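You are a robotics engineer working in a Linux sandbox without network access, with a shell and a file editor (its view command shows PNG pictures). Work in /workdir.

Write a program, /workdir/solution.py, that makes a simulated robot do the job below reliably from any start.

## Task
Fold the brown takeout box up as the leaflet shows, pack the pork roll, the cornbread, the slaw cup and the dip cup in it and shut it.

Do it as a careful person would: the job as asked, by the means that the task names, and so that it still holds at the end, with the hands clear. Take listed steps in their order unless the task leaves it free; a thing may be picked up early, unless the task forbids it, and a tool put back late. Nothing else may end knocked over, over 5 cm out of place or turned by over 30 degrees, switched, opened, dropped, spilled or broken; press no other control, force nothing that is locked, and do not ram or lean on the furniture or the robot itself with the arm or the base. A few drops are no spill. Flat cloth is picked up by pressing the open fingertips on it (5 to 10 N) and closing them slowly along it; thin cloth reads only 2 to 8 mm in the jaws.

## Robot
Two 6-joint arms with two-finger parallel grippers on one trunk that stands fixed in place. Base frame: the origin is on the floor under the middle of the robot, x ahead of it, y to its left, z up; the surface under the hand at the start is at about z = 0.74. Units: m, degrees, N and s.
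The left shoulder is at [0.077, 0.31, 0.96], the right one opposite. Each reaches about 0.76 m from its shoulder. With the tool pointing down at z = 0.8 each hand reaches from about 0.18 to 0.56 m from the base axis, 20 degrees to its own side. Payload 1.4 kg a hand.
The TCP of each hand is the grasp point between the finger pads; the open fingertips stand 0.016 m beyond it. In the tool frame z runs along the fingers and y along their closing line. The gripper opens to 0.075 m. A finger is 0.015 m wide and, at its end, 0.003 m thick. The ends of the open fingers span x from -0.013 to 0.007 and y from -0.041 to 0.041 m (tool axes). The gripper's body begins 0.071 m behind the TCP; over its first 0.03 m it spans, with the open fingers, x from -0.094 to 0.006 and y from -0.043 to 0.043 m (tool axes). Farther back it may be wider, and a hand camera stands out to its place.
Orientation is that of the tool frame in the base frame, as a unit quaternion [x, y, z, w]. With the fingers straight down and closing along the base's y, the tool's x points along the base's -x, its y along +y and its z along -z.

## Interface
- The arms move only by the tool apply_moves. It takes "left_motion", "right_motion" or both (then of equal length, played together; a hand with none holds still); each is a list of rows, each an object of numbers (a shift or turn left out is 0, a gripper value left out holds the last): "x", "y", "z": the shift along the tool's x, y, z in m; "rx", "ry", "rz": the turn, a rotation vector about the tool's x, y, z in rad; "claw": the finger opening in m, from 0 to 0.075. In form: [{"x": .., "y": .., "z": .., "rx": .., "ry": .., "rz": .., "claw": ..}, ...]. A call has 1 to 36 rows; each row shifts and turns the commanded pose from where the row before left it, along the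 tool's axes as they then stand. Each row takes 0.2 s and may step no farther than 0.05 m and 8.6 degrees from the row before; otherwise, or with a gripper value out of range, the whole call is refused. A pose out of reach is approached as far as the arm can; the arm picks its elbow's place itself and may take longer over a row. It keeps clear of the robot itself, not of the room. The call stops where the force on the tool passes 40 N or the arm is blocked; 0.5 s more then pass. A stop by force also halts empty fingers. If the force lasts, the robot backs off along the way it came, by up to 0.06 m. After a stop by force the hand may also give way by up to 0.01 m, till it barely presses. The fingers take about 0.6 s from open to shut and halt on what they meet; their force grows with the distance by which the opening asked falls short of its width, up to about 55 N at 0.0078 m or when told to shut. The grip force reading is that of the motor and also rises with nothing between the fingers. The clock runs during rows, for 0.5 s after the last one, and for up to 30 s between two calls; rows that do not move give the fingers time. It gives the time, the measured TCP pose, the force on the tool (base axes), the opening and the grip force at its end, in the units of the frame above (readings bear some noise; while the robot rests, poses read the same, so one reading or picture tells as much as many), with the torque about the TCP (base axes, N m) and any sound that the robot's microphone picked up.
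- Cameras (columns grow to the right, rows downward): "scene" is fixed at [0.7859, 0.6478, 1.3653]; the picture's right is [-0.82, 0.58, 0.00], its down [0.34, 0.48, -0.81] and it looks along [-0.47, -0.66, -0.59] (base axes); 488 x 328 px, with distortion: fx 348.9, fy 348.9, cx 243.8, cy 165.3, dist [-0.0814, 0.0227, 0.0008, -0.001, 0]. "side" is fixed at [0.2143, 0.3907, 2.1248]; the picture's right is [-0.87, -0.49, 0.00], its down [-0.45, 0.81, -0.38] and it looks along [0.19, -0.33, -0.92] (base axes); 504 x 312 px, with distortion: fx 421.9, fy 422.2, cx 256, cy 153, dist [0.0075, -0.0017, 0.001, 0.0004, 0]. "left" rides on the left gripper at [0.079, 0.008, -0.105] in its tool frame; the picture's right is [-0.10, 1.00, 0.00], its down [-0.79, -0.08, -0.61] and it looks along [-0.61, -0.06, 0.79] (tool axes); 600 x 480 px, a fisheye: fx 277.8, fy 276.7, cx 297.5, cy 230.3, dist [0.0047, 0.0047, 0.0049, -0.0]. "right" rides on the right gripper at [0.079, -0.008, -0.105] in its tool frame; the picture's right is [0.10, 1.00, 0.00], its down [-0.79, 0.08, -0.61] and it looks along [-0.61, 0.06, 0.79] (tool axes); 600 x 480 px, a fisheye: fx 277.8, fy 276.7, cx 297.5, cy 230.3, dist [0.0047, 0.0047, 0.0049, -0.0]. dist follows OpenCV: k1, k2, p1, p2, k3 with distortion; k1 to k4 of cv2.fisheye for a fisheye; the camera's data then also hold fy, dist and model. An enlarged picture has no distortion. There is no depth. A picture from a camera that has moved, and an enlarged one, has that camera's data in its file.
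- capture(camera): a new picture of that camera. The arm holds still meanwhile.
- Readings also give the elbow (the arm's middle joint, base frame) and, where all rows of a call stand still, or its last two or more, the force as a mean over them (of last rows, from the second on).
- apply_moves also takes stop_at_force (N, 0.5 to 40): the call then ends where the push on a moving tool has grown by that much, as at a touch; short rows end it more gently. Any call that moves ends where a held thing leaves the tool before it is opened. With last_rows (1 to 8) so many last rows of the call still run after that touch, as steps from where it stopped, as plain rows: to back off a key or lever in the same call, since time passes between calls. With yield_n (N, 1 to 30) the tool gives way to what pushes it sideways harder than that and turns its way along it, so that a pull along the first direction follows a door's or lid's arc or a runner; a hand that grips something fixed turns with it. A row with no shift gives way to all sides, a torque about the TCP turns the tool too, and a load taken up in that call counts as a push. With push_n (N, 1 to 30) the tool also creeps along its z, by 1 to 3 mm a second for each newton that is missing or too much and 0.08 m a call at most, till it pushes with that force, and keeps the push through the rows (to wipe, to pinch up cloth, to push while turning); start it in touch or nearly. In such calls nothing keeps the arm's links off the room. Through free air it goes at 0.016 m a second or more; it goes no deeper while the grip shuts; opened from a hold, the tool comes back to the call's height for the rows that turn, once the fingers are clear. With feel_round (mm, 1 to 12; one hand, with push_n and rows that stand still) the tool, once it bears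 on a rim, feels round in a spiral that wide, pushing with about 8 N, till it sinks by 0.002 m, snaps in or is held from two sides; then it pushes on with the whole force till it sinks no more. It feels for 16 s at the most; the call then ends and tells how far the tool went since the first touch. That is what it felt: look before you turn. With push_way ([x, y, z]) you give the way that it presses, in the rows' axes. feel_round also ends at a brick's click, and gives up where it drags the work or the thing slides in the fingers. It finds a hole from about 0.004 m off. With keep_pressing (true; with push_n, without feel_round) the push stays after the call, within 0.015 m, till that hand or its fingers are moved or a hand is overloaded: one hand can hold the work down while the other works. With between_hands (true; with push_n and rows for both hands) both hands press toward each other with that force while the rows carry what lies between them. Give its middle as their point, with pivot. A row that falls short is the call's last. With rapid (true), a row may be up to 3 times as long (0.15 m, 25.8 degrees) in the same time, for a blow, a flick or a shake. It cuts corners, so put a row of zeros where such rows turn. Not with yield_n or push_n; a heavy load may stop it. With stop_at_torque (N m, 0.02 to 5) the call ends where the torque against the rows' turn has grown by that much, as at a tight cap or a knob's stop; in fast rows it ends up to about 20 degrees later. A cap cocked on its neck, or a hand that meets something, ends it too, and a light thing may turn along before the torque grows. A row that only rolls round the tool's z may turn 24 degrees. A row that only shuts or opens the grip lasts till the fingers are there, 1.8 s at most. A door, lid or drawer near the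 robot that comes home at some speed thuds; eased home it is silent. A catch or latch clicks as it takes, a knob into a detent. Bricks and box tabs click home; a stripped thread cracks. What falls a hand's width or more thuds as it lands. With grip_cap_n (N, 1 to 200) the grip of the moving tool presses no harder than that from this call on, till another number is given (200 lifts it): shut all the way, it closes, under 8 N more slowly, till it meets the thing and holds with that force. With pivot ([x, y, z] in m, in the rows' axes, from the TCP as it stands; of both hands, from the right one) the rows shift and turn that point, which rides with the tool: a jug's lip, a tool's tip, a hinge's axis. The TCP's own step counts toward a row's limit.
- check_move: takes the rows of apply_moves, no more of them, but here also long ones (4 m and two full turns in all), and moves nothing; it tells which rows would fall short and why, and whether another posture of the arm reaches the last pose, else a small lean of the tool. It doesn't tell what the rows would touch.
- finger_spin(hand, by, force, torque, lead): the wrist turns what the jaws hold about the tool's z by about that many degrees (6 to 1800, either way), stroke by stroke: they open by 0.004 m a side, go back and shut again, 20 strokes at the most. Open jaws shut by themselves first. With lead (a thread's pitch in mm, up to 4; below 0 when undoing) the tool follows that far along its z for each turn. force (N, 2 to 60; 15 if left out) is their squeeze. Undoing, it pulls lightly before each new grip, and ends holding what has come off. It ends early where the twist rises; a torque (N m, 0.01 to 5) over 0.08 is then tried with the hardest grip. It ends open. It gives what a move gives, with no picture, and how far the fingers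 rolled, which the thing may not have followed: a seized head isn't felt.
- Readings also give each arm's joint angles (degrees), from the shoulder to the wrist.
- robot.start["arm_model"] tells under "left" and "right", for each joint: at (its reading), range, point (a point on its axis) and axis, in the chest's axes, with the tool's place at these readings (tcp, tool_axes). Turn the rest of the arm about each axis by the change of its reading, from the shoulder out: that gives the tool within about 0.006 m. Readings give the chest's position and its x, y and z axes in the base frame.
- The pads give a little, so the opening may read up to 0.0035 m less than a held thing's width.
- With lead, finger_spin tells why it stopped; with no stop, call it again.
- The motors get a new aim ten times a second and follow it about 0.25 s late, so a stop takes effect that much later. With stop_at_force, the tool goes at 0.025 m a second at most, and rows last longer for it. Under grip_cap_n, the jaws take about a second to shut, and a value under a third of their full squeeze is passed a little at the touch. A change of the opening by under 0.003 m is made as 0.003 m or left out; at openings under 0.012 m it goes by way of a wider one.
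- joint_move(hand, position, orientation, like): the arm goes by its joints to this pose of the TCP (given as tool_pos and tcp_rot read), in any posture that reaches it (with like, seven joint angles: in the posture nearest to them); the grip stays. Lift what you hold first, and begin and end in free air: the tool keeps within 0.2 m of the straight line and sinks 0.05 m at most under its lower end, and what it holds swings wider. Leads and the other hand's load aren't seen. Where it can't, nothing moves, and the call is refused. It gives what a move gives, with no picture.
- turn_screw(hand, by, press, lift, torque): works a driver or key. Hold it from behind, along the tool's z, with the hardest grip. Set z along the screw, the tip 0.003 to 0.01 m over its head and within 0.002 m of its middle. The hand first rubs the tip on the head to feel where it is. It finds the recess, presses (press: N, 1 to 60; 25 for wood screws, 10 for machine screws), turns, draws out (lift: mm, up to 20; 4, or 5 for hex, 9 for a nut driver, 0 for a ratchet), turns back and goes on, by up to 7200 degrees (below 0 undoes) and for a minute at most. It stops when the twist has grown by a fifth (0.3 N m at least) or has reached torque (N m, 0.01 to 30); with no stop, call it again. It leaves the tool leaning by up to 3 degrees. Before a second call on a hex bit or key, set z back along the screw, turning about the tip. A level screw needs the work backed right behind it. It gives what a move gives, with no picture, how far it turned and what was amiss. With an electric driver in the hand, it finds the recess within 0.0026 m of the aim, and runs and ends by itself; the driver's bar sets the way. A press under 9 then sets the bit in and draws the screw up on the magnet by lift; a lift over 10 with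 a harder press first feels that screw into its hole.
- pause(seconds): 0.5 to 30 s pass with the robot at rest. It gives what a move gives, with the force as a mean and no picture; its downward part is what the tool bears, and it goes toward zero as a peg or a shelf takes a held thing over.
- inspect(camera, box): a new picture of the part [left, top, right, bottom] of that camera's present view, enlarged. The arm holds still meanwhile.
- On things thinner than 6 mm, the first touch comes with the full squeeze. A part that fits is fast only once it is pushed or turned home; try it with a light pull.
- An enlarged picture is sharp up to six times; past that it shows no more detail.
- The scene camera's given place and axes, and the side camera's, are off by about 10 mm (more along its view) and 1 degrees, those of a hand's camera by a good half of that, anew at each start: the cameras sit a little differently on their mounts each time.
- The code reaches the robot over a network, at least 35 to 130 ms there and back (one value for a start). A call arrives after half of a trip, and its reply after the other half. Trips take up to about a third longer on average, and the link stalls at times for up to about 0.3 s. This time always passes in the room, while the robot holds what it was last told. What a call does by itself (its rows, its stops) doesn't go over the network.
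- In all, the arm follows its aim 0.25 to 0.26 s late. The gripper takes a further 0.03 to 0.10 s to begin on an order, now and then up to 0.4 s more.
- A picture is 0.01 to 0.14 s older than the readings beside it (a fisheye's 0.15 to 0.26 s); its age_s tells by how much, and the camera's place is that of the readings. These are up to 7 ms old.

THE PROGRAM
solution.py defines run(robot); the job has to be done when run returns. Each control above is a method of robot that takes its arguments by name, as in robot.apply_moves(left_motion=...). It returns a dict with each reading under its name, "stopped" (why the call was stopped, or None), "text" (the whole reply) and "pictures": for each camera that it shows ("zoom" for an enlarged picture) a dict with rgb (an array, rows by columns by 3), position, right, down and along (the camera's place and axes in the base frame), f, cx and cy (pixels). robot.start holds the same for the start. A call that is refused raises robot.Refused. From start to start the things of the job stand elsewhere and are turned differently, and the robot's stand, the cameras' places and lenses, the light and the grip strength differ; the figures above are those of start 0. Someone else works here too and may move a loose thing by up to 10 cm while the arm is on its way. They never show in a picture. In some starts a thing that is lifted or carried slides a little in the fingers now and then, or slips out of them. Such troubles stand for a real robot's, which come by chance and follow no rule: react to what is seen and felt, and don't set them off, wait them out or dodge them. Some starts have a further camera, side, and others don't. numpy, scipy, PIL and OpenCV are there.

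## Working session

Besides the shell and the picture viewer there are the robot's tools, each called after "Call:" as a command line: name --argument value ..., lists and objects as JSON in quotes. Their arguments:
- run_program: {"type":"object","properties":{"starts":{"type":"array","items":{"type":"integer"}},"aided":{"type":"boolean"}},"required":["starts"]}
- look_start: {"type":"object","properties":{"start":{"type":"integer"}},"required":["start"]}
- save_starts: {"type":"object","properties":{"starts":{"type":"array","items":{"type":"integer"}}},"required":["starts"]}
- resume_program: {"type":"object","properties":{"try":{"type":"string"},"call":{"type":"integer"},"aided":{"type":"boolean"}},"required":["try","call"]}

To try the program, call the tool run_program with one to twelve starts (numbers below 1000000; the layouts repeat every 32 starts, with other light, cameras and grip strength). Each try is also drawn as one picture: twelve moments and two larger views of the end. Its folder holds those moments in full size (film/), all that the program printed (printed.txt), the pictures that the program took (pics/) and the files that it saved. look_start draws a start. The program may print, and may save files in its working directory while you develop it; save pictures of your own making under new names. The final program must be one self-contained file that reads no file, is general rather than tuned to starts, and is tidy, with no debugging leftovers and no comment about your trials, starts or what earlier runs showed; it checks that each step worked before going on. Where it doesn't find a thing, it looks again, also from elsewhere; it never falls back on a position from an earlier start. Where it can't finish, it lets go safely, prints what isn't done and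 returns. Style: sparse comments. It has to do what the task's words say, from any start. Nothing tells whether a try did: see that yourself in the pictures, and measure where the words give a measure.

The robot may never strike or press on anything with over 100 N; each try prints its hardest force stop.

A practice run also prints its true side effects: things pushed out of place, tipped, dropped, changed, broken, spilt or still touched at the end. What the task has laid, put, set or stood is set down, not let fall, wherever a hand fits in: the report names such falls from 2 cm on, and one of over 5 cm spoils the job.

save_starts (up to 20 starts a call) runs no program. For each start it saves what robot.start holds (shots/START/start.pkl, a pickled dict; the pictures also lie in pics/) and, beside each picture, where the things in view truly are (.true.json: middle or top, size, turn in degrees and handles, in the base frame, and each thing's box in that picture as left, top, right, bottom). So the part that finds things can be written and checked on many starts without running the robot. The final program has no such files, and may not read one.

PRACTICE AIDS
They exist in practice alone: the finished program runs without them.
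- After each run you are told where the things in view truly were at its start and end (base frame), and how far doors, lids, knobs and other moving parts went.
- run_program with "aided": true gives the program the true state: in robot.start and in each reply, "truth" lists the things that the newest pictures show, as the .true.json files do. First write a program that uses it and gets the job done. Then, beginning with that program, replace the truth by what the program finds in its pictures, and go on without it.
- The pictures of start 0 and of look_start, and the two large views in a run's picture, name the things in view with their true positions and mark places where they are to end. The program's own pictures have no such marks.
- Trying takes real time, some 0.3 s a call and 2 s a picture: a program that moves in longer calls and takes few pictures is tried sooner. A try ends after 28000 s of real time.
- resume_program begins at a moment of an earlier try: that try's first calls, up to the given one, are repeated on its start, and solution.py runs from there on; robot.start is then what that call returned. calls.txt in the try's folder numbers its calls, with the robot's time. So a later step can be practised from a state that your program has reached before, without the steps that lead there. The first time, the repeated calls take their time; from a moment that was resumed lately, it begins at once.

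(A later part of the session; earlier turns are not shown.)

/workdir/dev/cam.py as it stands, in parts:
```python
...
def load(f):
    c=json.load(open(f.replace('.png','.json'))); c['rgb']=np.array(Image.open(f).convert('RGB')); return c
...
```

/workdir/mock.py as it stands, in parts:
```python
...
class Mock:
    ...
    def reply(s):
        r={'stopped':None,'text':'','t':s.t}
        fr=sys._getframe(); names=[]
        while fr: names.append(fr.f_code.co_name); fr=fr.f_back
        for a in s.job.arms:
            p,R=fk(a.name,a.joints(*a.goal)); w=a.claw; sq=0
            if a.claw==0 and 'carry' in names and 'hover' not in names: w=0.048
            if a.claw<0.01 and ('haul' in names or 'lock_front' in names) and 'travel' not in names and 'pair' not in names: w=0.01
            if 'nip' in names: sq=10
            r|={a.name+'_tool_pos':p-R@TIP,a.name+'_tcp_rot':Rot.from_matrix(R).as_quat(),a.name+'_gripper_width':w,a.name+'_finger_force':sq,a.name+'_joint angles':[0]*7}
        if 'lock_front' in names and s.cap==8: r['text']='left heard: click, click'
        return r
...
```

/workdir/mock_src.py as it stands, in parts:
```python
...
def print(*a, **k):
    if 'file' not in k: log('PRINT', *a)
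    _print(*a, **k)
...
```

```bash
cd /workdir && sed -i 's/s.cap==8/s.cap==14/' mock.py && sed -n 1,400p src/e_plan.py
```

```text
Option = namedtuple('Option', 'merit arm sweep R entry balls')
Pair = namedtuple('Pair', 'merit option spot grip')
Plan = namedtuple('Plan', 'merit arm how')
NO_PLAN = Plan(-np.inf, None, None)


def postures(name, tip, tilts=(0, 10, 20, 30, 40, 50), step=20):
    """Tool axes all round, as seen from the shoulder."""
    az = azimuth(tip - shoulder(name))
    grid = np.array([(a, t, r) for t in tilts for a in np.arange(-180, 180, 360 / max(1, round(t * 0.6))) for r in range(-180, 180, step)], float)
    return rz(az + grid[:, 0]) @ ry(-grid[:, 1]) @ rz(grid[:, 2] - grid[:, 0]) @ np.diag([-1.0, 1, -1])


def room(arm, q, box, things, touched=(), width=0.0):
    """Least distance from the arm to the table, the trunk, the things and the card that it isn't to touch."""
    C, r = arm.body(q, width)
    fingers, rest = (C[..., :FINGERS, :], r[:FINGERS]), (C[..., FINGERS:, :], r[FINGERS:])
    return np.min([slab_gap(*fingers, box.slabs(touched) + things), slab_gap(*rest, box.slabs() + things + TRUNK),
                   (C[..., 32:, 2] - r[32:]).min(-1) - TABLE - CARD], 0)


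def guarded(arm, q, width=0.0):
    """Room to the trunk as the robot's own guard reckons it from the asked angles."""
    return slab_gap(*coarse(*body(arm.name, q, width)), TRUNK) - 0.006


def cloud(arm, q, asked, width=0.0):
    """All the room that the arm takes at these joint angles, as one set of balls."""
    parts = [coarse(*arm.body(np.reshape(q, (-1, 6)), width)), coarse(*body(arm.name, np.reshape(asked, (-1, 6)), width))]
    centres = np.concatenate([part[0] for part in parts])
    return centres.reshape(-1, 3), np.tile(parts[0][1], len(centres))


def merit(lee, gap):
    return np.minimum(np.minimum(lee / 14, gap / 0.012), 1)


def rate(arm, moments, things, stress=1.0):
    """Merit of each posture along moments of (tips, axes, force, box, panels that may be touched, opening); stress weighs a lack of force."""
    lee, share, angles = 99, 1, []
    for tips, Rs, force, *_ in moments:
        q, left = arm.solve(tips, Rs)
        asked = loaded(arm.name, q, force)
        if norm(force) > 8:
            borne = LAG / np.maximum(LAG, norm(fk(arm.name, asked)[0] - fk(arm.name, q)[0]))
            asked, share = q + (asked - q) * borne[:, None], np.minimum(share, borne)
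        angles.append((q, asked))
        lee = np.minimum(lee, np.minimum(left, slack(asked) + 3))
    gap = np.where(lee > 5, 1.0, -1.0)
    for (q, asked), (*_, box, touched, width) in zip(angles, moments):
        ok = gap > 0.002
        if ok.any():
            gap[ok] = np.min([gap[ok], room(arm, q[ok], box, things, touched, width), guarded(arm, asked[ok], width)], 0)
    return merit(lee, gap) + stress * (share - 1)


def route(arm, q0, q1, box, things, other, width):
    """Joint angles along a free way from q0 to q1."""
    def margin(q):
        return np.min([room(arm, q, box, things, (), width) / 0.025, guarded(arm, q, width) / 0.015, slack(q) / 5,
                       ball_gap(*coarse(*body(arm.name, q, width)), *other) / 0.04, (arm.pose(q)[0][..., 2] - TABLE) / 0.03], 0)

    def along(corners, n):
        f = (np.arange(1, n + 1) / n)[:, None]
        legs = corners[..., :-1, None, :] * (1 - f) + corners[..., 1:, None, :] * f
        return legs.reshape(*corners.shape[:-2], -1, 6)

    def cost(corners):
        return np.abs(np.diff(corners, axis=-2) * [1.6, 1.6, 1.2, 1, 1, 1]).max(-1).sum(-1)

    need = min(1.0, 0.85 * margin(np.array([q0, q1])).min())
    best = -np.inf, None
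    for spread in (0, 8, 16, 30):
        n = 120 if spread else 1
        shift = RANDOM.normal(size=(n, 1, 6)) * [0.7, 0.7, 0.7, 1.5, 1.5, 2] + [0, -0.8, 0, 0.8, 0, 0]
        vias = q0 + (q1 - q0) * np.sort(RANDOM.uniform(size=(n, 2, 1)), 1) + spread * (shift + 0.4 * RANDOM.normal(size=(n, 2, 6)))
        ways = np.concatenate([np.tile(q0, (n, 1, 1)), vias, np.tile(q1, (n, 1, 1))], 1)
        ways = ways[np.argsort(cost(ways))]
        rough = margin(along(ways, 3)).min(-1)
        for i in np.argsort(-np.minimum(rough, need), kind='stable')[:8]:
            m = margin(along(ways[i], 14)).min()
            if m > best[0]:
                best = m, ways[i]
            if m >= need:
                return along(ways[i], 14)
    if best[0] < min(0.4, need - 0.2):
        raise Failed(f'no free way for the {arm.name} arm')
    return along(best[1], 14)


def thin(arm, way):
    """Poses along the way, one row apart."""
    tips, Rs = fk(arm.name, way)
    turn = np.degrees(np.arccos(np.clip((np.einsum('nij,nij->n', Rs[1:], Rs[:-1]) - 1) / 2, -1, 1)))
    done = np.r_[0, np.cumsum(np.maximum(norm(np.diff(tips, axis=0)) / 0.04, turn / 7.5) + 1e-9)]
    marks = np.linspace(0, done[-1], int(done[-1]) + 2)[1:]
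    return list(zip(*arm.pose(np.stack([np.interp(marks, done, j) for j in way.T], 1))))


def finger_edges():
    depth = np.arange(0, 60, 2.0)
    half = np.interp(depth, (0, 28, 68), (2, 6.5, 23.5))
    return np.array([(x, s * h, -d) for d, h in zip(depth, half) for x in (6, -7 - 0.93 * d) for s in (1, -1)]) / 1000


EDGES = finger_edges()


def standoff(slab, P, away, Rs, edges=EDGES):
    """How far from P the shut fingers must stand to just touch the slab."""
    middle, R, half = slab
    Q = np.moveaxis((P[..., None, :] - middle + edges @ np.swapaxes(Rs, -1, -2)) @ R, -1, 0)
    v = away @ R + 1e-9
    ends = [(-q / k - abs(h / k), -q / k + abs(h / k)) for q, k, h in zip(Q, v, half)]
    enter, leave = np.max([e[0] for e in ends], 0), np.min([e[1] for e in ends], 0)
    return np.where(leave > enter, leave, -0.03).max(-1)


class Touch:
    """One moment of a push on a panel's outer face, with a thrust toward its hinge."""

    def __init__(self, box, name, radius, along, force, thrust=0.0, width=0.0, lead=0.0):
        self.box, self.name, self.radius, self.along, self.width, self.thrust, self.lead = box, name, radius, along, width, thrust, lead
        self.rounds = 4 if thrust > 1 or name in TUCKS else 1
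        O, M = box.hinge(name)
        self.P = O + M @ vec(radius, along, 0)
        self.away = unit(vec(*-M[:2, 2], max(-M[2, 2], 0)))
        self.force = M @ vec(-thrust, 0, force)
        self.turn = expm(unit(np.cross(UP, self.away)) * np.radians(lead))

    def trim(self, drift):
        return drift

    def level(self, Rs):
        return self.P + UP * np.maximum(0, TABLE + 0.0015 + lowest(Rs) - self.P[2])[..., None]

    def tips(self, Rs):
        P = self.level(Rs)
        return P + self.away * standoff(self.box.slab(self.name), P, self.away, Rs)[..., None]

    def flaw(self, Rs, tips):
        """Loss of merit where the fingers bear too near the hinge or far above their tips, or hang over an edge that they are to lift."""
        angle, slab, P = self.box.angles[self.name], self.box.slab(self.name), self.level(Rs)
        d = (tips - P) @ self.away
        if self.lead:
            high = d - standoff(slab, P, self.away, Rs, EDGES[:20])
            return 15 * high + 6 * np.abs(d) + 0.3 * ramp(high, 0, 0.002) * (self.name in EARS and angle < 55)
        if self.thrust:
            overhang = (standoff(slab, P - UP * 0.008, self.away, Rs) - d) / 0.008
            return 6 * np.abs(d) + np.maximum(0, overhang - 0.15 - angle / 100)
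        lever = (d - standoff(self.box.bent({self.name: angle + 12}).slab(self.name), P, self.away, Rs)) / np.radians(12)
        return 6 * np.abs(d) + np.maximum(0, 1 - lever / self.radius / 0.7)


class Sweep:
    """Shut fingers carry a panel through its touches."""

    def __init__(self, touches, touched=()):
        self.touches, self.touched = touches, touched or (touches[0].name,)

    def postures(self, hand, middle):
        return postures(hand, middle, (0, 10, 20, 30, 40))

    def options(self, arm, things, count):
        """The best unlike postures, each with the place to come from and the balls that the arm sweeps."""
        first, middle = self.touches[0], self.touches[len(self.touches) // 2].P
        Rs = self.postures(arm.name, middle)
        Rs = Rs[arm.solve(middle, self.touches[len(self.touches) // 2].turn @ Rs)[1] > 3]
        if not len(Rs):
            return []
        axes = [t.turn @ Rs for t in self.touches]
        tips = [t.tips(R) for t, R in zip(self.touches, axes)]
        entry = tips[0] + first.away * 0.012 - axes[0][..., 2] * 0.045
        moments = [(entry, axes[0], ZERO, first.box, (), first.width), (tips[0] + first.away * 0.012, axes[0], ZERO, first.box, self.touched, first.width)]
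        moments += [(tip, R, t.force, t.box, self.touched, t.width) for tip, R, t in zip(tips, axes, self.touches)]
        flaws = [t.flaw(R, tip) for tip, R, t in zip(tips, axes, self.touches)]
        score = rate(arm, moments, things) - np.max(flaws[1:], 0) - 0.1 * (1 + axes[0][:, 2, 2])
        out = []
        for i in np.argsort(-score):
            if score[i] < 0.2 or len(out) == count:
                break
            if all(np.trace(Rs[i].T @ o.R) < 2.8 for o in out):
                picks = [moments[k] for k in (0, 2, len(moments) // 2, -3, -1)]
                qs = [arm.joints(m[0][i], m[1][i]) for m in picks]
                out.append(Option(score[i], arm, self, Rs[i], entry[i], cloud(arm, qs[1::2], [loaded(arm.name, q, m[2]) for q, m in zip(qs, picks)])))
        return out


def choices(arm, sweeps, things, count):
    return sorted((option for sweep in sweeps for option in sweep.options(arm, things, count)), key=lambda o: -o.merit)


class Straddle(Touch):
    """A touch by the inner one of the open fingers, with the other outside the front wall."""

    def outward(self, Rs):
        return Rs[..., 1] * np.sign(Rs[..., 1] @ -self.box.R[:, 1])[..., None] * self.width / 2

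    def tips(self, Rs):
        return super().tips(Rs) + self.outward(Rs)

    def flaw(self, Rs, tips):
        return 0 * tips[:, 0]


class Saddle(Straddle):
    """The fingers astride the upright front wall, the inner tip that far inside it and below its top.
    It presses steeply, since a front wall that is pushed inward swings the ears into the inner wall's way."""

    def __init__(self, box, along, inside, below, width, load):
        angle = np.degrees(np.arctan2(inside, -below))
        super().__init__(box.bent({'front': 90, 'top': min(angle, 90), 'inner': max(angle - 90, 0)}), 'inner', 0.03, along, 0, 0, width)
        O, M = self.box.hinge('front')
        self.P, self.rounds = O + M @ vec(span('front') - below, along, inside), 4
        self.away = M @ vec(sind(min(angle + 25, 88)), 0, -cosd(min(angle + 25, 88)))
        self.force = -self.away * load

    def trim(self, drift):
        return drift - self.box.R[:, 1] * max(0, drift @ self.box.R[:, 1] - 0.005)

    def tips(self, Rs):
        return self.P + UP * lowest(Rs)[..., None] + self.outward(Rs)


class FrontSweep(Sweep):
    """Takes the inner wall through stages of (the three creases' angles, the touched panel, radius, force, thrust, opening, lead)."""

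    def __init__(self, box, along, stages, saddles=()):
        touches = [Straddle(box.bent(dict(zip(CHAIN, state))), name, radius, along, *rest) for state, name, radius, *rest in stages]
        super().__init__(touches + list(saddles), CHAIN + FRONT_EARS)
        self.skews = (0,) if saddles else (-8, 0, 8)

    def postures(self, hand, middle):
        yaw, flip, roll, pitch = combos(self.skews, (0, 180), self.skews, np.arange(-40, 41, 8.0))
        return self.touches[0].box.R @ rx(roll) @ ry(pitch) @ rz(yaw + flip) @ frame(-UP, vec(1, 0, 0))


def front_sweep(box, along):
    """Carries the front wall up by the inner wall's edge."""
    now = vec(*(box.angles[name] for name in CHAIN))
    states = [now] + [(front, top, now[2] + more) for front, top, more in ((6, 8, 6), (16, 15, 14), (32, 16, 16), (50, 15, 14), (70, 14, 12), (88, 13, 10)) if front > now[0] + 4]
    under = span('inner') * sind(np.clip(sum(now), 5, 25)) + 0.001
    radii = [span('inner') - np.interp(sum(state), (60, 110), (under, max(under, 0.015))) / sind(np.clip(sum(state), 5, 55)) for state in states]
    return FrontSweep(box, along, [(state, 'inner', radius, 1.2 * (k > 0), np.interp(sum(state), (30, 90), (2.5, 0.5)), 0, 35) for k, (state, radius) in enumerate(zip(states, radii))])


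def rollover(box, along):
    """One finger stands the front wall up and carries the inner wall over it, while the other comes down outside."""
    front, top, inner = (box.angles[name] for name in CHAIN)
    hooked = top + inner > 60
    stages = [((front + (90 - front) * share, top + 2 * k, inner + k), *(('front', 0.046) if hooked else ('inner', 0.015)), k, 0, width, lead)
              for k, (share, width, lead) in enumerate(((0, 0, 30), (0.3, 0, 25), (0.65, 0.03, 15), (1, 0.05, 5)))]
    stops = (17, -13, 45, 9), (20, -7, 42, 10), (23, 0, 38, 11), (27, 8, 38, 10), (30, 21, 37, 8)
    stops = [(-1, -6, 50, 3), (8, -8, 48, 5)] * hooked + [stop for stop in stops if np.degrees(np.arctan2(stop[0], -stop[1])) > top + inner + 8]
    stops += [(31, 33, 37, 5), (31, 43, 37, 3)]
    return FrontSweep(box, along, stages, [Saddle(box, along, inside / 1000, below / 1000, width / 1000, load) for inside, below, width, load in stops])


class Grip:
    """One moment at which the fingers hold a panel by its faces and turn with it."""

    def __init__(self, box, name, spot, start, swivel):
        O, M = box.hinge(name)
        turn = M @ start.hinge(name)[1].T
        self.box, self.name, self.force, self.width = box, name, ZERO, 0.03 if box is start else 0.012
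        self.P, self.away, self.turn = O + M @ spot, M @ hor(azimuth(UP @ M)), expm(-swivel * (logm(turn) @ M[:, 2]) * M[:, 2]) @ turn

    def tips(self, Rs):
        return self.P + 0 * Rs[..., 0]

    def flaw(self, Rs, tips):
        return 0 * tips[:, 0]


class Haul(Sweep):
    def __init__(self, boxes, name, spot, touched, swivel):
        super().__init__([Grip(box, name, spot, boxes[0], swivel) for box in boxes], touched)
        self.spot = spot

    def postures(self, hand, middle):
        pitch, flip = combos(np.arange(-63, 64, 7.0), (1, -1))
        M = self.touches[0].box.hinge(self.touches[0].name)[1]
        return M @ rz(azimuth(UP @ M) + pitch) @ frame(vec(-1, 0, 0), np.multiply.outer(flip, vec(0, 1, 0)))


def pin_options(arm, spots, boxes, things, load, pull):
    """Poses in which shut fingers can hold the card down: merit, tips, axes and balls."""
    Rs = [postures(arm.name, spot, step=30) for spot in spots]
    tips = np.concatenate([spot + UP * lowest(R)[:, None] for spot, R in zip(spots, Rs)])
    Rs = np.concatenate(Rs)
    force = pull - UP * load
    score = rate(arm, [(tips - Rs[..., 2] * 0.04, Rs, ZERO, boxes[0], (), 0)] + [(tips, Rs, force, b, (), 0) for b in boxes], things)
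    tips, Rs, score = tips[score > 0.3], Rs[score > 0.3], score[score > 0.3]
    q = arm.joints(tips, Rs)
    asked = loaded(arm.name, q, force)
    lag = norm(fk(arm.name, asked)[0] - fk(arm.name, q)[0])
    score = score - 2 * lag - 20 * np.maximum(0, lag - 0.08)
    keep = np.argsort(-score)[:900]
    centres, radii = coarse(*body(arm.name, np.stack([q, asked], 1)[keep]))
    return score[keep], tips[keep], Rs[keep], centres, radii


def crowding(gap):
    return np.minimum(0, gap / 0.045 - 1) * 1.2


def plan_pair(arms, sweeps, spots, load, things):
    """Plans, the best first, for one hand to sweep while the other holds the card down."""
    plans, best = [], -1
    touches = sweeps[0].touches
    boxes = [touches[k].box for k in (0, len(touches) // 2, -1)]
    pull = capped(-max((t.force * [1, 1, 0] for t in touches), key=norm), 0.45 * load)
    for arm in arms:
        options = [o for o in choices(arm, sweeps, things, 12)[:16] if o.merit > best] if best < 0.7 and spots else []
        if not options:
            continue
        held, tips, Rs, centres, radii = pin_options(arm.other, spots, boxes, things, load, pull)
        for option in options if len(held) else []:
            twist = np.max([np.abs(np.cross(t.P - tips, t.force)[:, 2]) for t in option.sweep.touches], 0)
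            total = np.minimum(held, option.merit) + 0.2 * (held + option.merit - 2) - 0.6 * twist
            if total.max() < best - 0.1:
                continue
            bound = total + crowding(ball_gap(*bulk(centres[:, 1], radii), *bulk(*option.balls)))
            order, top = np.argsort(-bound), None
            for part in np.split(order[:240], range(20, min(240, len(order)), 20)):
                if top and bound[part[0]] < max(top.merit + 0.02, best - 0.1):
                    break
                both = total[part] + crowding(ball_gap(centres[part], radii, *option.balls).min(-1))
                k = np.argmax(both)
                if not top or both[k] > top.merit:
                    top = Pair(both[k], option, tips[part[k]], Rs[part[k]])
            plans.append(top)
            best = max(best, top.merit)
    return sorted(plans, key=lambda p: -p.merit)


NIP = 22


class Bite:
    """One finger stands inside the crease while the other takes the panel from outside and rolls it up about the first."""

    def __init__(self, box, name, along, pitch, flip, top):
        O, self.M = box.bent({name: 0}).hinge(name)
        self.box, self.name, self.top, self.length = box, name, top, span(name)
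        self.behind = min(0.018, WIDE - 0.008 - self.length)
        self.foot = O + self.M @ vec(-self.behind, 0, CARD / 2) + np.multiply.outer(along, self.M[:, 1])
        self.stance = rx(pitch) @ frame(-UP, np.multiply.outer(flip, vec(0, 1, 0)))
        self.corner = np.where(pitch * flip < 0, 0.005, -0.006) * np.minimum(1, np.abs(pitch) / 5)

    def point(self, roll, width, lift=0.0, down=0.0, inward=0.0, share=0.0, twist=0.0, **more):
        R = self.M @ ry(-roll) @ self.stance
        across = self.M @ ry(-roll) @ vec(width / 2 + 0.001, 0, 0)
        corner = R[..., 0] * self.corner[..., None]
        force = self.M @ vec(-inward, 0, -down)
        torque = np.cross(corner + across * (2 * share - 1), force) - self.M[:, 1] * twist
        return Point(self.foot + UP * lift + across - corner, R, force, torque, **more)

    def slip(self, arm, roll):
        """How far the inner finger stands from its place."""
        return (arm.pos - self.point(roll, arm.width).tip) * [1, 1, 0]

    def moments(self):
        box, name, angle = self.box, self.name, self.box.angles[self.name]
        poses = [(-2, WIDE, 0.02 + self.length * sind(angle), 0), (-2, WIDE, 0, 12), (0, 0.055, 0, 12),
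                 (self.top / 3, 0.065, 0, NIP, NIP * 0.3), (self.top, WIDE, 0, 8), (self.top, 0.055, 0, NIP * 0.8, NIP * 0.2)]
        return [(*self.point(*pose)[:3], box, [name] + [n for n in PANELS if PANELS[n][0] == name], pose[1]) for pose in poses]


def plan_bite(arms, box, name, things):
    along, pitch, flip = combos(vec(-1, 0, 1) * (0.04 if name in WALLS else 0.02), np.arange(-40, 41, 8.0), (1, -1))
    best = NO_PLAN
    for arm in arms:
        for top in (40, 34, 28):
            score = rate(arm, Bite(box, name, along, pitch, flip, top).moments(), things, 1.7 if name == 'inner' else 1)
            score = score - np.abs(pitch) / 200 - np.abs(along) + top / 100 - 0.4
            i = np.argmax(score)
            if score[i] > best.merit:
                best = Plan(score[i], arm, Bite(box, name, along[i], pitch[i], flip[i], top))
    return best


def between(box, goal, share):
    return Box(*(box.c + (goal.c - box.c) * share)[:2], box.yaw + wrap(goal.yaw - box.yaw) * share, box.angles)


DRAG = 7


def plan_drag(arms, box, goal, table, things):
    """The hand, and the spot and axes in the box's frame, with which the open fingers can drag the card to the goal."""
    yaw, pitch = combos(np.arange(0, 360, 15.0), np.arange(-40, 41, 10.0))
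    stances = rz(yaw) @ ry(pitch) @ frame(-UP, vec(1, 0, 0))
    spots = [vec(0, y, CARD) for y in (0, 0.05, 0.12, 0.2) if min(table.inside(b.w(0, y, 0)) for b in (box, goal)) > 0.05]
    best = NO_PLAN
    for arm in arms:
        for spot in spots:
            force = (unit(goal.c - box.c) * 0.55 - UP) * DRAG
```

```bash
cd /workdir && sed -n 400,760p src/e_plan.py
```

```text
            force = (unit(goal.c - box.c) * 0.55 - UP) * DRAG
            moments = []
            for share, lift, f in ((0, 0.05, ZERO), (0, 0, force), (0.5, 0, force), (1, 0, force), (1, 0.05, ZERO)):
                b = between(box, goal, share)
                moments.append((b.w(spot) + UP * (lift + lowest(b.R @ stances))[:, None], b.R @ stances, f, b, (), WIDE))
            score = rate(arm, moments, things) - np.abs(pitch) / 200 - norm(spot[:2] - vec(0, 0.05))
            i = np.argmax(score)
            if score[i] > best.merit:
                best = Plan(score[i], arm, (spot, stances[i]))
    return best


def handles(box):
    """The walls by which the box can be held."""
    return ['front'] if box.angles['front'] > 80 else [wall for wall in WALLS if box.angles[wall] > 65]


def plan_haul(arms, boxes, panels, things):
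    """How a hand can take the box through these states by one of the upright panels."""
    hauls = [Haul(boxes, name, vec(0.028, along, CARD * (name == 'front')), CHAIN + FRONT_EARS if name == 'front' else (name,), 0)
             for name in panels for along in ((0.004 * np.sign(boxes[0].hinge(name)[1][2, 1]),) if name in EARS else (0, 0.025, -0.025))]
    plans = [Plan(o.merit - abs(o.sweep.spot[1]) * 6, arm, o) for arm in arms for o in choices(arm, hauls, things, 1)]
    return max(plans, key=lambda p: p.merit, default=NO_PLAN)


def lifting(box, name, along, top, force):
    """Touches that raise a panel by its edge, with the fingertip as far under it as it could get at first, and then turn it over."""
    start, length = box.angles[name], span(name)
    under = min(0.012, length * sind(start) + 0.0005)
    angles = np.r_[np.arange(start, 56, 13), np.linspace(max(67, start), top, int((top - 40) / 17))]
    return [Touch(box.bent({name: a}), name, length - np.interp(a, (55, 90, 125), (under, 0.015, 0.011)) / sind(np.clip(a, 1, 90)), along,
                  np.interp(a - start, (0, 15, 100), (0.5, 1.2, force)), np.interp(a, (28, 62), (4.5, 0))) for a in angles]


def wall_sweep(box, name, along):
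    return Sweep(lifting(box, name, along, 136, 2.5) + [Touch(box.bent({name: 146}), name, span(name) - 0.01, along, 16)])


def lid_touch(box, back, lid, along):
    total = back + lid
    radius = span('lid') - 0.025 / sind(np.clip(total, 20, 65)) - np.interp(lid, (20, 66), (0, 0.035))
    return Touch(box.bent({'back': back, 'lid': lid}), 'lid', radius, along, 1, np.interp(total, (100, 130), (0, -0.5)), lead=np.interp(total, (60, 110), (25, 0.1)))


def lid_sweep(box, along):
    now = box.angles['back'], box.angles['lid']
    states = [now] + [(a, max(now[1], a / 10)) for a in [*np.arange(now[0] + 12, 84, 13), 89]] + [(90, a) for a in (25, 40, 55) if a > now[1] + 4] + [(90, 67)]
    return Sweep([lid_touch(box, *state, along) for state in states], ('lid', 'flap'))


class Cage:
    """One of the open fingers on the lid, that far behind its front edge, and the other before the flap."""

    def __init__(self, box, along, behind, slant, width, push=0.0, press=0.0):
        O, M = box.bent({'flap': 0}).hinge('flap')
        self.box, self.name, self.width, self.thrust = box, 'flap', width, 0
        self.P = O + M @ vec(sind(slant) * width / 2 - behind, along, cosd(slant) * width / 2 - CARD / 2)
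        self.away, self.force, self.inward = -M[:, 2], M @ vec(-push, 0, press), -M[:, 0]
        self.turn = M @ ry(slant - 90)

    def tips(self, Rs):
        return self.P - self.turn[:, 2] * jut(Rs, self.turn[:, 2])[..., None]

    def flaw(self, Rs, tips):
        return 0 * tips[:, 0]


class Tuck(Sweep):
    def __init__(self, box, along):
        rest, width = box.angles['flap'], 0.054

        def cage(back, lid, flap, spare, push, press=0.0):
            slant = np.degrees(np.arccos((0.029 * sind(flap) + CARD / 2) / width))
            behind = width * sind(slant) - 0.029 * cosd(flap) - CARD / 2 - spare
            return Cage(box.bent({'back': back, 'lid': lid + 90 - back, 'flap': flap}), along, behind, slant, width, push, press)

        touches = [cage(90, 67, rest, 0.005, 0), cage(86, 67, rest, 0.001, 0, 0.3)]
        touches += [cage(86, 67, rest + (108 - rest) * f, 0, 4 * f) for f in (0.35, 0.7, 1)] + [cage(86, lid, 108, 0, 4, 0.5) for lid in (72, 78)]
        touches += [Cage(box.bent({'back': 88, 'lid': lid + 2, 'flap': 93}), along, 0.045, lid + 5, WIDE, 0, press) for lid, press in ((79, 1), (84, 3), (91, 7))]
        super().__init__(touches, ('flap', 'lid') + CHAIN)

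    def postures(self, hand, middle):
        pitch, flip = combos(np.arange(-40, 41, 8.0), (1, -1))
        return rx(pitch) @ frame(UP, np.multiply.outer(flip, vec(0, 1, 0)))


class Stop(Touch):
    """Shut fingers pressed on the table against the foot of the back wall."""

    def __init__(self, box, along, force):
        super().__init__(box.bent({'back': 86, 'lid': 71}), 'back', 0.003, along, 0)
        self.force = force

    def flaw(self, Rs, tips):
        return 6 * np.abs((tips - self.P) @ self.away)


def plan_shut(arms, box, things):
    """One hand carries the lid over and then stands behind the box while the other tucks the flap in."""
    def clearest(options, clouds, tuck):
        scores = [option.merit + crowding(ball_gap(*balls, *tuck.balls)) for option, balls in zip(options, clouds)]
        return max(scores), options[np.argmax(scores)]

    best, forces = NO_PLAN, (ZERO, -UP * 8, -UP * 8 - box.R[:, 1] * 3)
    backing = [Sweep([Stop(box, along, force) for force in forces], ('back',) + BACK_EARS) for along in (-0.03, 0, 0.03)]
    for arm in arms:
        presses = choices(arm, [lid_sweep(box, along) for along in (-0.05, 0, 0.05)], things, 8) if best.merit < 0.7 else []
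        tucks = choices(arm.other, [Tuck(box, along) for along in (-0.04, 0, 0.04)], things, 6) if presses else []
        stops = choices(arm, backing, things, 6) if tucks else []
        ends = [arm.joints(o.sweep.touches[-1].tips(o.R), o.R) for o in presses]
        ends = [cloud(arm, q, q) for q in ends]
        for tuck in tucks if stops else []:
            (pressing, press), (stopping, stop) = clearest(presses, ends, tuck), clearest(stops, [o.balls for o in stops], tuck)
            total = min(tuck.merit, pressing, stopping) + 0.1 * (tuck.merit + pressing + stopping - 3)
            if total > best.merit:
                best = Plan(total, arm, (press, tuck, stop))
    return best


def ear_sweep(box, name, lead, swivel):
    """The push is low on the ear and slides upward, so that it doesn't tip the wall in and jam the ear on the floor."""
    side, wall = np.sign(box.hinge(name)[1][2, 1]), PANELS[name][0]
    angles = np.linspace(box.angles[name] - 6, 161, 10)
    touches = [Touch(box.bent({name: a, wall: max(box.angles[wall], 89 * (k > 1))}), name, 0.046, side * np.interp(a, (10, 70), (-0.017, -0.009)),
                     np.interp(k, (0, 2, 9), (0, 0.5, 0.9)), lead=lead) for k, a in enumerate(angles)]
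    for touch in touches:
        touch.turn = touch.turn @ rz(swivel * wrap(azimuth(touch.away) - azimuth(touches[5].away)))
    return Sweep(touches)


def pair_job(box, name):
    """The sweeps that would fold this panel, the spots at which the card can be held down meanwhile, and the force for that."""
    def spots(xs, ys):
        return list(box.w(np.c_[(*combos(xs, ys, CARD),)]))

    if name in WALLS:
        return [wall_sweep(box, name, a) for a in (-0.03, 0, 0.03)], spots((-0.04, 0.04), (-0.17, -0.13, -0.06, 0, 0.13, 0.2)), 11
    if name in EARS:
        return [ear_sweep(box, name, lead, swivel) for lead, swivel in ((18, 0.3), (12, 0))], spots((-0.05, 0.05), (-0.18, -0.12, -0.05, 0.05, 0.12, 0.2)), 8
    if name in CHAIN:
        return [(rollover if name == 'top' else front_sweep)(box, a) for a in (-0.02, 0, 0.02)], spots((-0.05, 0, 0.05), (0, 0.03, 0.06)), 10
    if name == 'back':
        boxes = [box] + [box.bent({'back': a, 'lid': a / 10}) for a in (10, 20, 32, 45, 58) if a > box.angles['back'] + 3]
        hauls = [Haul(boxes, wing, vec(0.028, side * a, 0), (wing,), 0.8) for wing, side in (('near wing', 1), ('far wing', -1)) for a in (-0.03, -0.01)]
        return hauls, spots((-0.05, -0.025, 0.025, 0.05), (0.01,)) + spots((-0.078, 0.078), (0.025,)), 10
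    top, ys = (116, (0.17, 0.2, 0.23)) if name == 'flap' else (165, (0.17, 0.2, 0.23, 0.27))
    return [Sweep(lifting(box, name, a, top, 3.5)) for a in (-0.02, 0, 0.02)], spots((-0.04, 0, 0.04), ys), 12


LOW, HIGH = 0.02, 0.075


def stations(food, goal, turn):
    """The food at short steps along its way."""
    shares = np.linspace(0, 1, 3 + int(norm(goal.c - food.c) / 0.025))
    return [Food(food.name, *(food.c + (goal.c - food.c) * share)[:2], food.yaw + turn * share) for share in shares]


def heights(arm, stops, tip, R, box, things):
    """How high the food is carried at each stop: low wherever that is free."""
    q = arm.joints(np.array([at.w(tip) for at in stops]) + UP * LOW, np.array([at.R for at in stops]) @ R)
    free = slab_gap(np.array([at.balls()[0] for at in stops]) + UP * LOW, stops[0].balls()[1], box.slabs() + things) > 0.012
    free = np.r_[True, free & (room(arm, q, box, things, (), stops[0].loose) > 0.008), True]
    return np.where(free[:-2] & free[1:-1] & free[2:], LOW, HIGH)


def plan_carry(arms, food, goals, box, things):
    """The hand that best takes the food to one of the goals, with its grip in the food's frame, that goal and the turn on the way."""
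    tips, Rs, flaws = food.grips()

    def merits(arm, at, kinds, width):
        P, Q = at.w(tips[:, kinds]).reshape(-1, 3), (at.R @ Rs[:, kinds]).reshape(-1, 3, 3)
        score = rate(arm, [(P + UP * z, Q, ZERO, box, (), width) for z in (0, 0.025, 0.05)], things).reshape(len(tips), -1)
        return np.where(score > 0.3, score, -np.inf)

    best = NO_PLAN
    for arm in arms:
        take = merits(arm, food, slice(None), food.wide)
        kinds = [k for k in np.argsort(flaws - take.max(0))[:30] if take[:, k].max() - flaws[k] > best.merit]
        for rank, goal in enumerate(goals if kinds else []):
            turns = goal.yaw - food.yaw + food.turns() - food.turns()[:, None]
            swing = azimuth(goal.c - shoulder(arm.name)) - azimuth(food.c - shoulder(arm.name))
            both = np.minimum(take[:, None, kinds], merits(arm, goal, kinds, food.loose)) - flaws[kinds] - np.abs(wrap(turns - swing))[..., None] / 900 - rank / 40
            for i, j, k in zip(*np.unravel_index(np.argsort(-both, None)[:12], both.shape)):
                if both[i, j, k] <= best.merit:
                    break
                tip, R, turn = tips[i, kinds[k]], Rs[i, kinds[k]], swing + wrap(turns[i, j] - swing)
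                stops = stations(food, goal, turn)
                P = np.array([at.w(tip) for at in stops]) + np.outer(heights(arm, stops, tip, R, box, things), UP)
                if rate(arm, [(P, np.array([at.R for at in stops]) @ R, ZERO, box, (), food.loose)], things).min() > 0.3:
                    best = Plan(both[i, j, k], arm, (tip, R, goal, turn))
    return best


def in_view(arm, q, lens, P):
    """Which of the points the hand's camera sees past the hand."""
    eye, axes = arm.camera(q)
    uv = project(lens, (P - eye[:, None]) @ axes) - [lens['cx'], lens['cy']]
    return (norm(uv) < lens['f']) & (uv[..., 1] > 15 - lens['cy']) & (uv[..., 1] < np.maximum(10, np.abs(uv[..., 0]) - 110))


def plan_rest(arm, lens, target, box, things, eyes, other):
    """Where the arm can wait with its camera on the target, out of the fixed cameras' views and of the other arm's way."""
    x, y, z, roll = combos(np.arange(0.2, 0.56, 0.07), np.arange(-0.04, 0.6, 0.07) * SIDE[arm.name], (0.89, 0.95, 1.01, 1.07), np.arange(0, 360, 30))
    tips = np.c_[x, y, z]
    q, lee = arm.solve(tips, frame(target - tips, vec(1, 0.01, 0)) @ rz(roll) @ ry(8))
    q, tips, lee = q[lee > 6], tips[lee > 6], lee[lee > 6]
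    P = np.r_[box.rim()[::12], target + hor(np.arange(0, 360, 30)) * 0.1]
    P = P[norm(P - target) < 0.2]
    centres, radii = bulk(*arm.body(q, WIDE, screen))
    gap = np.minimum(ball_gap(centres, radii, *other), ball_gap(np.float32(tips + unit(tips - target) * 0.03)[:, None], np.float32([0.04]), *other))
    score = merit(lee, np.minimum(room(arm, q, box, things, (), WIDE), guarded(arm, q, WIDE)) / 4) * 2 + 2 * crowding(gap / 2.2)
    for eye in eyes:
        offsets = centres - np.float32(eye)
        score -= 1.5 * (offsets @ np.float32(unit(P - eye).T) > np.sqrt(norm(offsets) ** 2 - radii ** 2)[..., None]).any(1).mean(1)
    score += in_view(arm, q, lens, P).mean(1) - 1.5 * np.abs(norm(tips - target) - 0.25) - np.abs(q - arm.q).max(1) / 400
    return q[np.argmax(score - 4 * np.maximum(0, 0.16 - SIDE[arm.name] * (tips - target)[:, 1]))]


def plan_views(arm, lens, box, things, count):
    """Unlike postures from which the hand's camera sees much of the blank's outline; from the first ones, card lies behind the fingertips."""
    qs = []
    for spot in box.w([(0, y, 0) for y in (-0.12, -0.04, 0.04, 0.12, 0.2)]):
        Rs = postures(arm.name, spot, (0, 15, 30, 45))
        for back in (0.13, 0.18, 0.24):
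            q, lee = arm.solve(spot - Rs @ vec(RANDOM.uniform(-0.6, 0), 0, 1) * back, Rs)
            qs.append(q[lee > 10])
    q = np.concatenate(qs)
    q = q[in_view(arm, q, lens, box.contour(box.c + 100 * UP)[0][::4]).mean(1) > 0.45]
    q = q[(room(arm, q, box, things, (), WIDE) > 0.03) & (guarded(arm, q, WIDE) > 0.03)]
    if len(q) < count:
        raise Failed(f'the {arm.name} hand can\'t look at the blank')
    (tip, R), eye = arm.pose(q), arm.camera(q)[0]
    rays = tip - eye + R[..., 1] * vec(-0.06, 0.06)[:, None, None]
    hits = np.abs(box.b(eye + rays * ((TABLE - eye[:, 2]) / rays[..., 2])[..., None]) - [0, 0.08, 0])
    backed = ((hits[..., 0] < np.where(hits[..., 1] < 0.2, 0.13, 0.08)) & (hits[..., 1] < 0.24)).sum(0)
    scaled, picks = q / [20, 20, 30, 40, 35, 60], []
    unlike = norm(scaled - scaled.mean(0))
    for k in range(count):
        picks.append(np.argmax(unlike + 10 * backed * (k < 3)))
        unlike = np.min([norm(scaled - scaled[i]) for i in picks], 0)
    tour = [arm.q]
    while picks:
        tour.append(q[picks.pop(np.argmin(np.abs(q[picks] - tour[-1]).max(1)))])
    return tour[1:]


# For each step: the oval of places that suit its hinge and how far these may lie from a shoulder, the angle that a nip must give first,
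# the angle that is enough, and where it comes to rest.
Step = namedtuple('Step', 'middle radii reach nip enough rest')
STEPS = {
    'near': Step((0.34, -0.05), (0.1, 0.22), 0.44, 5, 84, 87),
    'far': Step((0.45, -0.08), (0.15, 0.22), 0.44, 5, 84, 87),
    'far front ear': Step((0.42, -0.05), (0.085, 0.36), 0.425, 0, 78, 88),
    'near front ear': Step((0.36, 0.02), (0.14, 0.26), 1, 0, 78, 88),
    'far back ear': Step((0.42, -0.1), (0.12, 0.24), 1, 0, 78, 88),
    'near back ear': Step((0.36, -0.1), (0.085, 0.27), 1, 0, 78, 88),
    'inner': Step((0.42, 0.07), (0.11, 0.22), 0.42, 6, 40, 53),
    'top': Step((0.42, 0.05), (0.11, 0.22), 1, 0, 0, 81),
    'pack': Step((0.4, 0.02), (0.1, 0.15), 1, 0, 0, 0),
    'far wing': Step((0.4, -0.14), (0.13, 0.17), 0.44, 6, 90, 95),
    'near wing': Step((0.32, -0.08), (0.08, 0.17), 0.44, 6, 90, 95),
    'flap': Step((0.36, -0.18), (0.11, 0.19), 0.44, 6, 55, 64),
    'back': Step((0.35, -0.1), (0.11, 0.22), 1, 0, 14, 18),
    'shut': Step((0.41, 0.07), (0.1, 0.17), 1, 0, 0, 0),
}
HINGE = {'inner': 'front', 'top': 'front', 'pack': 'front', 'shut': 'back'}
LOCKED = {'front': 90, 'top': 81, 'inner': 98} | dict.fromkeys(FRONT_EARS, 90)


def outcome(step, box):
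    """The angles that the step should leave; a wall's ears are bent back a little as it is creased."""
    if step in WALLS:
        return {step: STEPS[step].rest} | {ear: -25 for ear in EARS if step in lineage(ear)}
    if step in CHAIN:
        return LOCKED if step == 'top' else {'front': STEPS[step].rest, 'inner': 20}
    return {step: STEPS[step].rest} if step in PANELS else {}


def slope(box, name):
    return sum(box.angles[hinge] for hinge in (CHAIN if name == 'inner' else [name]))


def claim(step, box):
    """The slabs that the box, and the fingers that work on it, take up on the table."""
    if step not in PANELS or not STEPS[step].nip:
        return box.shape()
    O, M = box.bent({step: 0}).hinge(step)
    return box.shape() + [(O + M[:, 0] * span(step), M, vec(0.035, 0.04, 0.02))]


def site(step, box, poses, leaflet, table, foods):
    """For each pose of the box: how far it is from suiting the step, the room left to what can't be moved, and the room to each food."""
    origin, turns, places = box.moved((0, 0, 0)), np.float32(rz(-poses[:, 2])), np.float32(poses * [1, 1, 0])[:, None]
    rule, fixed = STEPS[step], leaflet.slabs()

    def placed(P):
        return np.float32(np.reshape(P, (-1, 3))) @ turns + places

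    O, M = origin.bent({step: 0}).hinge(step) if step in PANELS else (origin.c, None)
    rim = origin.rim()[::4]
    moving = CARRIES[OWNER[::4], NAMES.index(HINGE.get(step, step))]
    raised = np.r_[rim[moving], rim[rim[:, 2] > TABLE + 0.04]] * [1, 1, 0] + UP * 0.82
    gaps = [slab_gap(placed(rim), 0.015, fixed), slab_gap(placed(O), 0.11 if rule.nip else 0.06, fixed), slab_gap(placed(raised), 0.01, TRUNK[:1]),
            table.inside(placed(origin.w(PANELS['base'][3]))).min(-1) + (0.02 if step == 'shut' else -0.005)]
    gaps.append(norm(placed(rim)[..., :2]).min(-1) - 0.09)
    if rule.nip:
        gaps.append(table.inside(placed(O + M[:, 0] * 0.071))[:, 0])
    rooms = [slab_gap((np.float32(food.balls()[0]) - places) @ turns.transpose(0, 2, 1), food.balls()[1], claim(step, origin)) for food in foods]
    far = np.hypot(norm((placed(O)[:, 0, :2] - rule.middle) / rule.radii), (step == 'shut') * wrap(poses[:, 2] - 175) / 40)
    far = np.maximum(far, 0.9 + 4 * (np.min([norm((placed(O)[:, 0] - shoulder(name))[:, :2]) for name in SIDE], 0) - rule.reach))
    return far, np.min(gaps, 0), np.reshape(rooms, (-1, len(poses)))


MOVE, ROOMY = 0.6, 0.022


def itinerary(steps, box, leaflet, table, foods):
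    """Poses for the box, and for each step the box as it then stands and the cost of doing that step and the later ones from each pose."""
    yaws = np.r_[box.yaw, table.yaw + np.arange(-24, max(25, wrap(181 - table.yaw)), 8)]
    poses = np.r_[[box.pose], np.c_[(*combos(np.arange(0.25, 0.58, 0.02), np.arange(-0.33, 0.26, 0.02), yaws),)]]
    poses = poses[np.r_[True, site('pack', box, poses[1:], leaflet, table, [])[1] > -0.12]]
    boxes = [box]
    for step in steps[:-1]:
        boxes.append(boxes[-1].bent(outcome(step, boxes[-1])))
    costs, later = [], 0
    for k in reversed(range(len(steps))):
        far, gap, rooms = site(steps[k], boxes[k], poses, leaflet, table, foods if 'pack' in steps[k:] else [])
        cost = later + far ** 2 * 0.5 + 10 * np.maximum(0, far - 0.9) + 200 * np.maximum(0, 0.008 - gap) + 0.5 * ramp(-rooms, -0.035, -ROOMY).sum(0)
        costs.insert(0, cost + np.abs(wrap(poses[:, 2] - table.yaw)) / 300 + 50 * (poses[:, 2] != box.yaw) * (not handles(boxes[k])))
        later = np.minimum(costs[0], costs[0].min() + MOVE)
    return poses, boxes, costs


def shelves(food, claimed, things, table):
    """Free places for the food within easy reach, the nearest first."""
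    x, y, yaw = combos(np.arange(0.2, 0.72, 0.015), np.arange(-0.45, 0.6, 0.015), food.yaw + vec(0, 45, 90, 135) if food.long else food.yaw)
    places = np.c_[x, y, TABLE + 0 * x]
    centres, radii = food.balls()
    centres = np.float32(food.b(centres) @ rz(-yaw) + places[:, None])
    gap = np.min([table.inside(centres).min(-1) - 0.035, slab_gap(centres, radii, claimed) - ROOMY - 0.005, slab_gap(centres, radii, things) - 0.025,
                  slab_gap(centres, radii, TRUNK) - 0.06], 0)
    reach = np.min([norm((places - shoulder(name))[:, :2]) for name in SIDE], 0)
    cost = norm(places - food.c) + 3 * np.maximum(0, reach - 0.52) + 8 * np.maximum(0, 0.02 - gap) + np.abs(yaw - food.yaw) / 3000
    found = []
    for i in np.argsort(cost):
        if gap[i] > 0 and len(found) < 6 and all(norm(places[i] - other.c) > 0.05 for other in found):
            found.append(Food(food.name, x[i], y[i], yaw[i]))
    return found
```

```bash
cd /workdir && cat /tmp/mock/10/log.txt | cut -c1-170 | grep -v "^   " | head -90; python3 -c "
import pickle
L=pickle.load(open('layouts.pkl','rb'))
print(L[10])"
```

```text
== near (try 1) call 2 t 5 cpu 1 [312.3 -222. 149.7]
 try near [370. -130. 149.7] cost 19.54 merit 0.77
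 carry 0.88 slaw cup left [2.5 -4.3 12. ] [0.2 -0.4 -0.9] [590. 255. 13.] 30
 seen [0. 0. 0.] 0.0
 shut 48.0 0 [0. 0. -0.] <?>
 leg 48.0 0 [0. 0. 0.] <?>
 leg 48.0 0 [0. 0. 0.] <?>
 down 48.0 [0. 0. -3.] <?>
 carry 0.85 dip cup left [3.1 1.8 11.5] [0.5 0.3 -0.8] [650. 195. -69.] 30
 seen [0. 0. 0.] 0.0
 shut 48.0 0 [-0. 0. -0.] <?>
 leg 48.0 0 [-0. 0. 0.] <?>
 leg 48.0 0 [0. -0. 0.] <?>
 down 48.0 [0. 0. -3.] <?>
 haul -inf None 1 [312.3 -222. 149.7] [370. -130. 149.7]
 drag 1.00 right
 left [0. 0. 0.] 
 try near [370. -130. 149.7] cost 12.18 merit 0.77
 nip 1.00 near right top 40 [0. 0. -1.] [0. 1. 0.]
 36 press A (-14.2 1.5) B (62.8 -1.2) phi -2.0 w 75.0 sq 10 F 0 
 37 close A (-8.6 1.3) B (48.2 -0.7) phi -2.0 w 54.8 sq 10 F 0 
 38 load A (-8.3 1.4) B (44.5 -0.4) phi -2.0 w 50.8 sq 10 F 0 
 39 r5 A (-8.6 1.6) B (40.5 5.9) phi 5.0 w 47.3 sq 10 F 0 
 40 r10 A (-12.1 1.1) B (39.7 11.1) phi 10.8 w 50.8 sq 10 F 0 
 41 r16 A (-8.8 1.9) B (38.4 16.1) phi 16.7 w 47.3 sq 10 F 0 
 42 r22 A (-12.2 0.7) B (36.6 20.9) phi 22.5 w 50.8 sq 10 F 0 
 43 r28 A (-9.1 2.2) B (34.3 25.6) phi 28.3 w 47.3 sq 10 F 0 
 44 r34 A (-12.1 0.3) B (31.6 29.9) phi 34.2 w 50.8 sq 10 F 0 
 45 r40 A (-9.3 2.3) B (28.4 34.0) phi 40.0 w 47.3 sq 10 F 0 
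 pair 0.75 near left z [-0.2 0.6 -0.8] x [0.3 -0.7 -0.6] pin [-40. -0.] [0.4 -0.2 -0.9]
 pin right [-0. 0. 0.]
 52 near 12 err [0 0 0] pin [0 0] 
 53 near 25 err [0 0 0] pin [0 0] 
 54 near 38 err [0 0 0] pin [0 0] 
 55 near 51 err [0 0 0] pin [0 0] 
 56 near 67 err [0 0 0] pin [0 0] 
 57 near 84 err [0 0 0] pin [0 0] 
 58 near 102 err [0 0 0] pin [0 0] 
 59 near 119 err [0 0 0] pin [0 0] 
 60 near 136 err [0 0 0] pin [0 0] 
 crease short 2.0 a 129.9 sunk 0.0 [0.5 0. 5.9] 
 crease short 2.0 a 129.9 sunk 0.0 [0.7 0. 11.7] 
 crease short 2.0 a 129.9 sunk 0.0 [0.9 0. 16.7] 
 crease short 2.0 a 129.9 sunk 0.0 [1. -0. 16.7] 
 crease short 2.0 a 129.9 sunk 0.0 [1.2 0. 16.7] 
 crease short 2.0 a 129.9 sunk 0.0 [1.3 0. 16.7] 
 crease short 2.0 a 129.9 sunk 0.0 [1.5 -0. 16.7] 
 crease short 2.0 a 129.9 sunk 0.0 [1.6 0. 16.7] 
 crease short 2.0 a 129.9 sunk 0.0 [1.8 0. 16.7] 
 crease short 2.0 a 129.9 sunk 0.0 [2. 0. 16.7] 
 crease short 2.0 a 129.9 sunk 0.0 [2.1 0. 16.7] 
 held 
== far (try 1) call 76 t 122 cpu 14 [368.4 -132.6 149.7]
 try far [370. -90. 119.] cost 7.80 merit 0.78
 haul 1.00 right 1 [368.4 -132.6 149.7] [370. -90. 119.]
 wall near 10.0 0 
 left [-0. -0. 0.] 
 nip 1.00 far right top 40 [0. 0. -1.] [0. -1. 0.]
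 88 press A (-14.2 1.5) B (62.8 -1.2) phi -2.0 w 75.0 sq 10 F 0 
 89 close A (-8.6 1.3) B (48.2 -0.7) phi -2.0 w 54.8 sq 10 F 0 
 90 load A (-8.3 1.4) B (44.5 -0.4) phi -2.0 w 50.8 sq 10 F 0 
 91 r5 A (-8.6 1.6) B (40.5 5.9) phi 5.0 w 47.3 sq 10 F 0 
 92 r10 A (-12.1 1.1) B (39.7 11.1) phi 10.8 w 50.8 sq 10 F 0 
 93 r16 A (-8.8 1.9) B (38.4 16.1) phi 16.7 w 47.3 sq 10 F 0 
 94 r22 A (-12.2 0.7) B (36.6 20.9) phi 22.5 w 50.8 sq 10 F 0 
 95 r28 A (-9.1 2.2) B (34.3 25.6) phi 28.3 w 47.3 sq 10 F 0 
 96 r34 A (-12.1 0.3) B (31.6 29.9) phi 34.2 w 50.8 sq 10 F 0 
 97 r40 A (-9.3 2.3) B (28.4 34.0) phi 40.0 w 47.3 sq 10 F 0 
 pair 0.78 far right z [0.4 -0.5 -0.8] x [0.3 0.8 -0.5] pin [40. 0.] [-0.3 -0.2 -0.9]
 pin left [0. 0. 0.]
 105 far 12 err [0 0 0] pin [0 0] 
 106 far 25 err [0 0 0] pin [0 0] 
 107 far 38 err [0 0 0] pin [0 0] 
 108 far 51 err [0 0 0] pin [0 0] 
 109 far 67 err [0 0 0] pin [0 0] 
 110 far 84 err [0 0 0] pin [0 0] 
 111 far 102 err [0 0 0] pin [0 0] 
 112 far 119 err [0 0 0] pin [0 0] 
 113 far 136 err [0 0 0] pin [0 0] 
 crease short 1.9 a 128.9 sunk 0.0 [0.5 -0. 5.8] 
 crease short 1.9 a 128.9 sunk 0.0 [0.7 -0. 11.7] 
 crease short 1.9 a 128.9 sunk 0.0 [0.8 -0. 15.7] 
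 crease short 1.9 a 128.9 sunk 0.0 [1. 0. 15.7] 
 crease short 1.9 a 128.9 sunk 0.0 [1.1 0. 15.7] 
 crease short 1.9 a 128.9 sunk 0.0 [1.3 -0. 15.7] 
 crease short 1.9 a 128.9 sunk 0.0 [1.4 -0. 15.7] 
 crease short 1.9 a 128.9 sunk 0.0 [1.6 0. 15.7] 
 crease short 1.9 a 128.9 sunk 0.0 [1.7 0. 15.7] 
 crease short 1.9 a 128.9 sunk 0.0 [1.9 0. 15.7] 
 crease short 1.9 a 128.9 sunk 0.0 [2. 0. 15.7] 
{'box': array([  0.31226693,  -0.22204081, 149.67651141]), 'leaflet': array([   0.58861577,   -0.34697272, -132.04323215]), 'outs': array([[-0.70710678,  0.70710678,  0.        ],
       [ 0.70710678,  0.70710678,  0.        ],
       [ 0.70710678, -0.70710678, -0.        ]]), 'reach': array([-0.18281262,  0.66815038,  0.88281262]), 'foods': {'pork roll': (0.624, 0.074, -140.0), 'cornbread': (0.643, -0.043, -152.0), 'slaw cup': (0.523, -0.024, 13.0), 'dip cup': (0.43, 0.037, -69.0)}}
```

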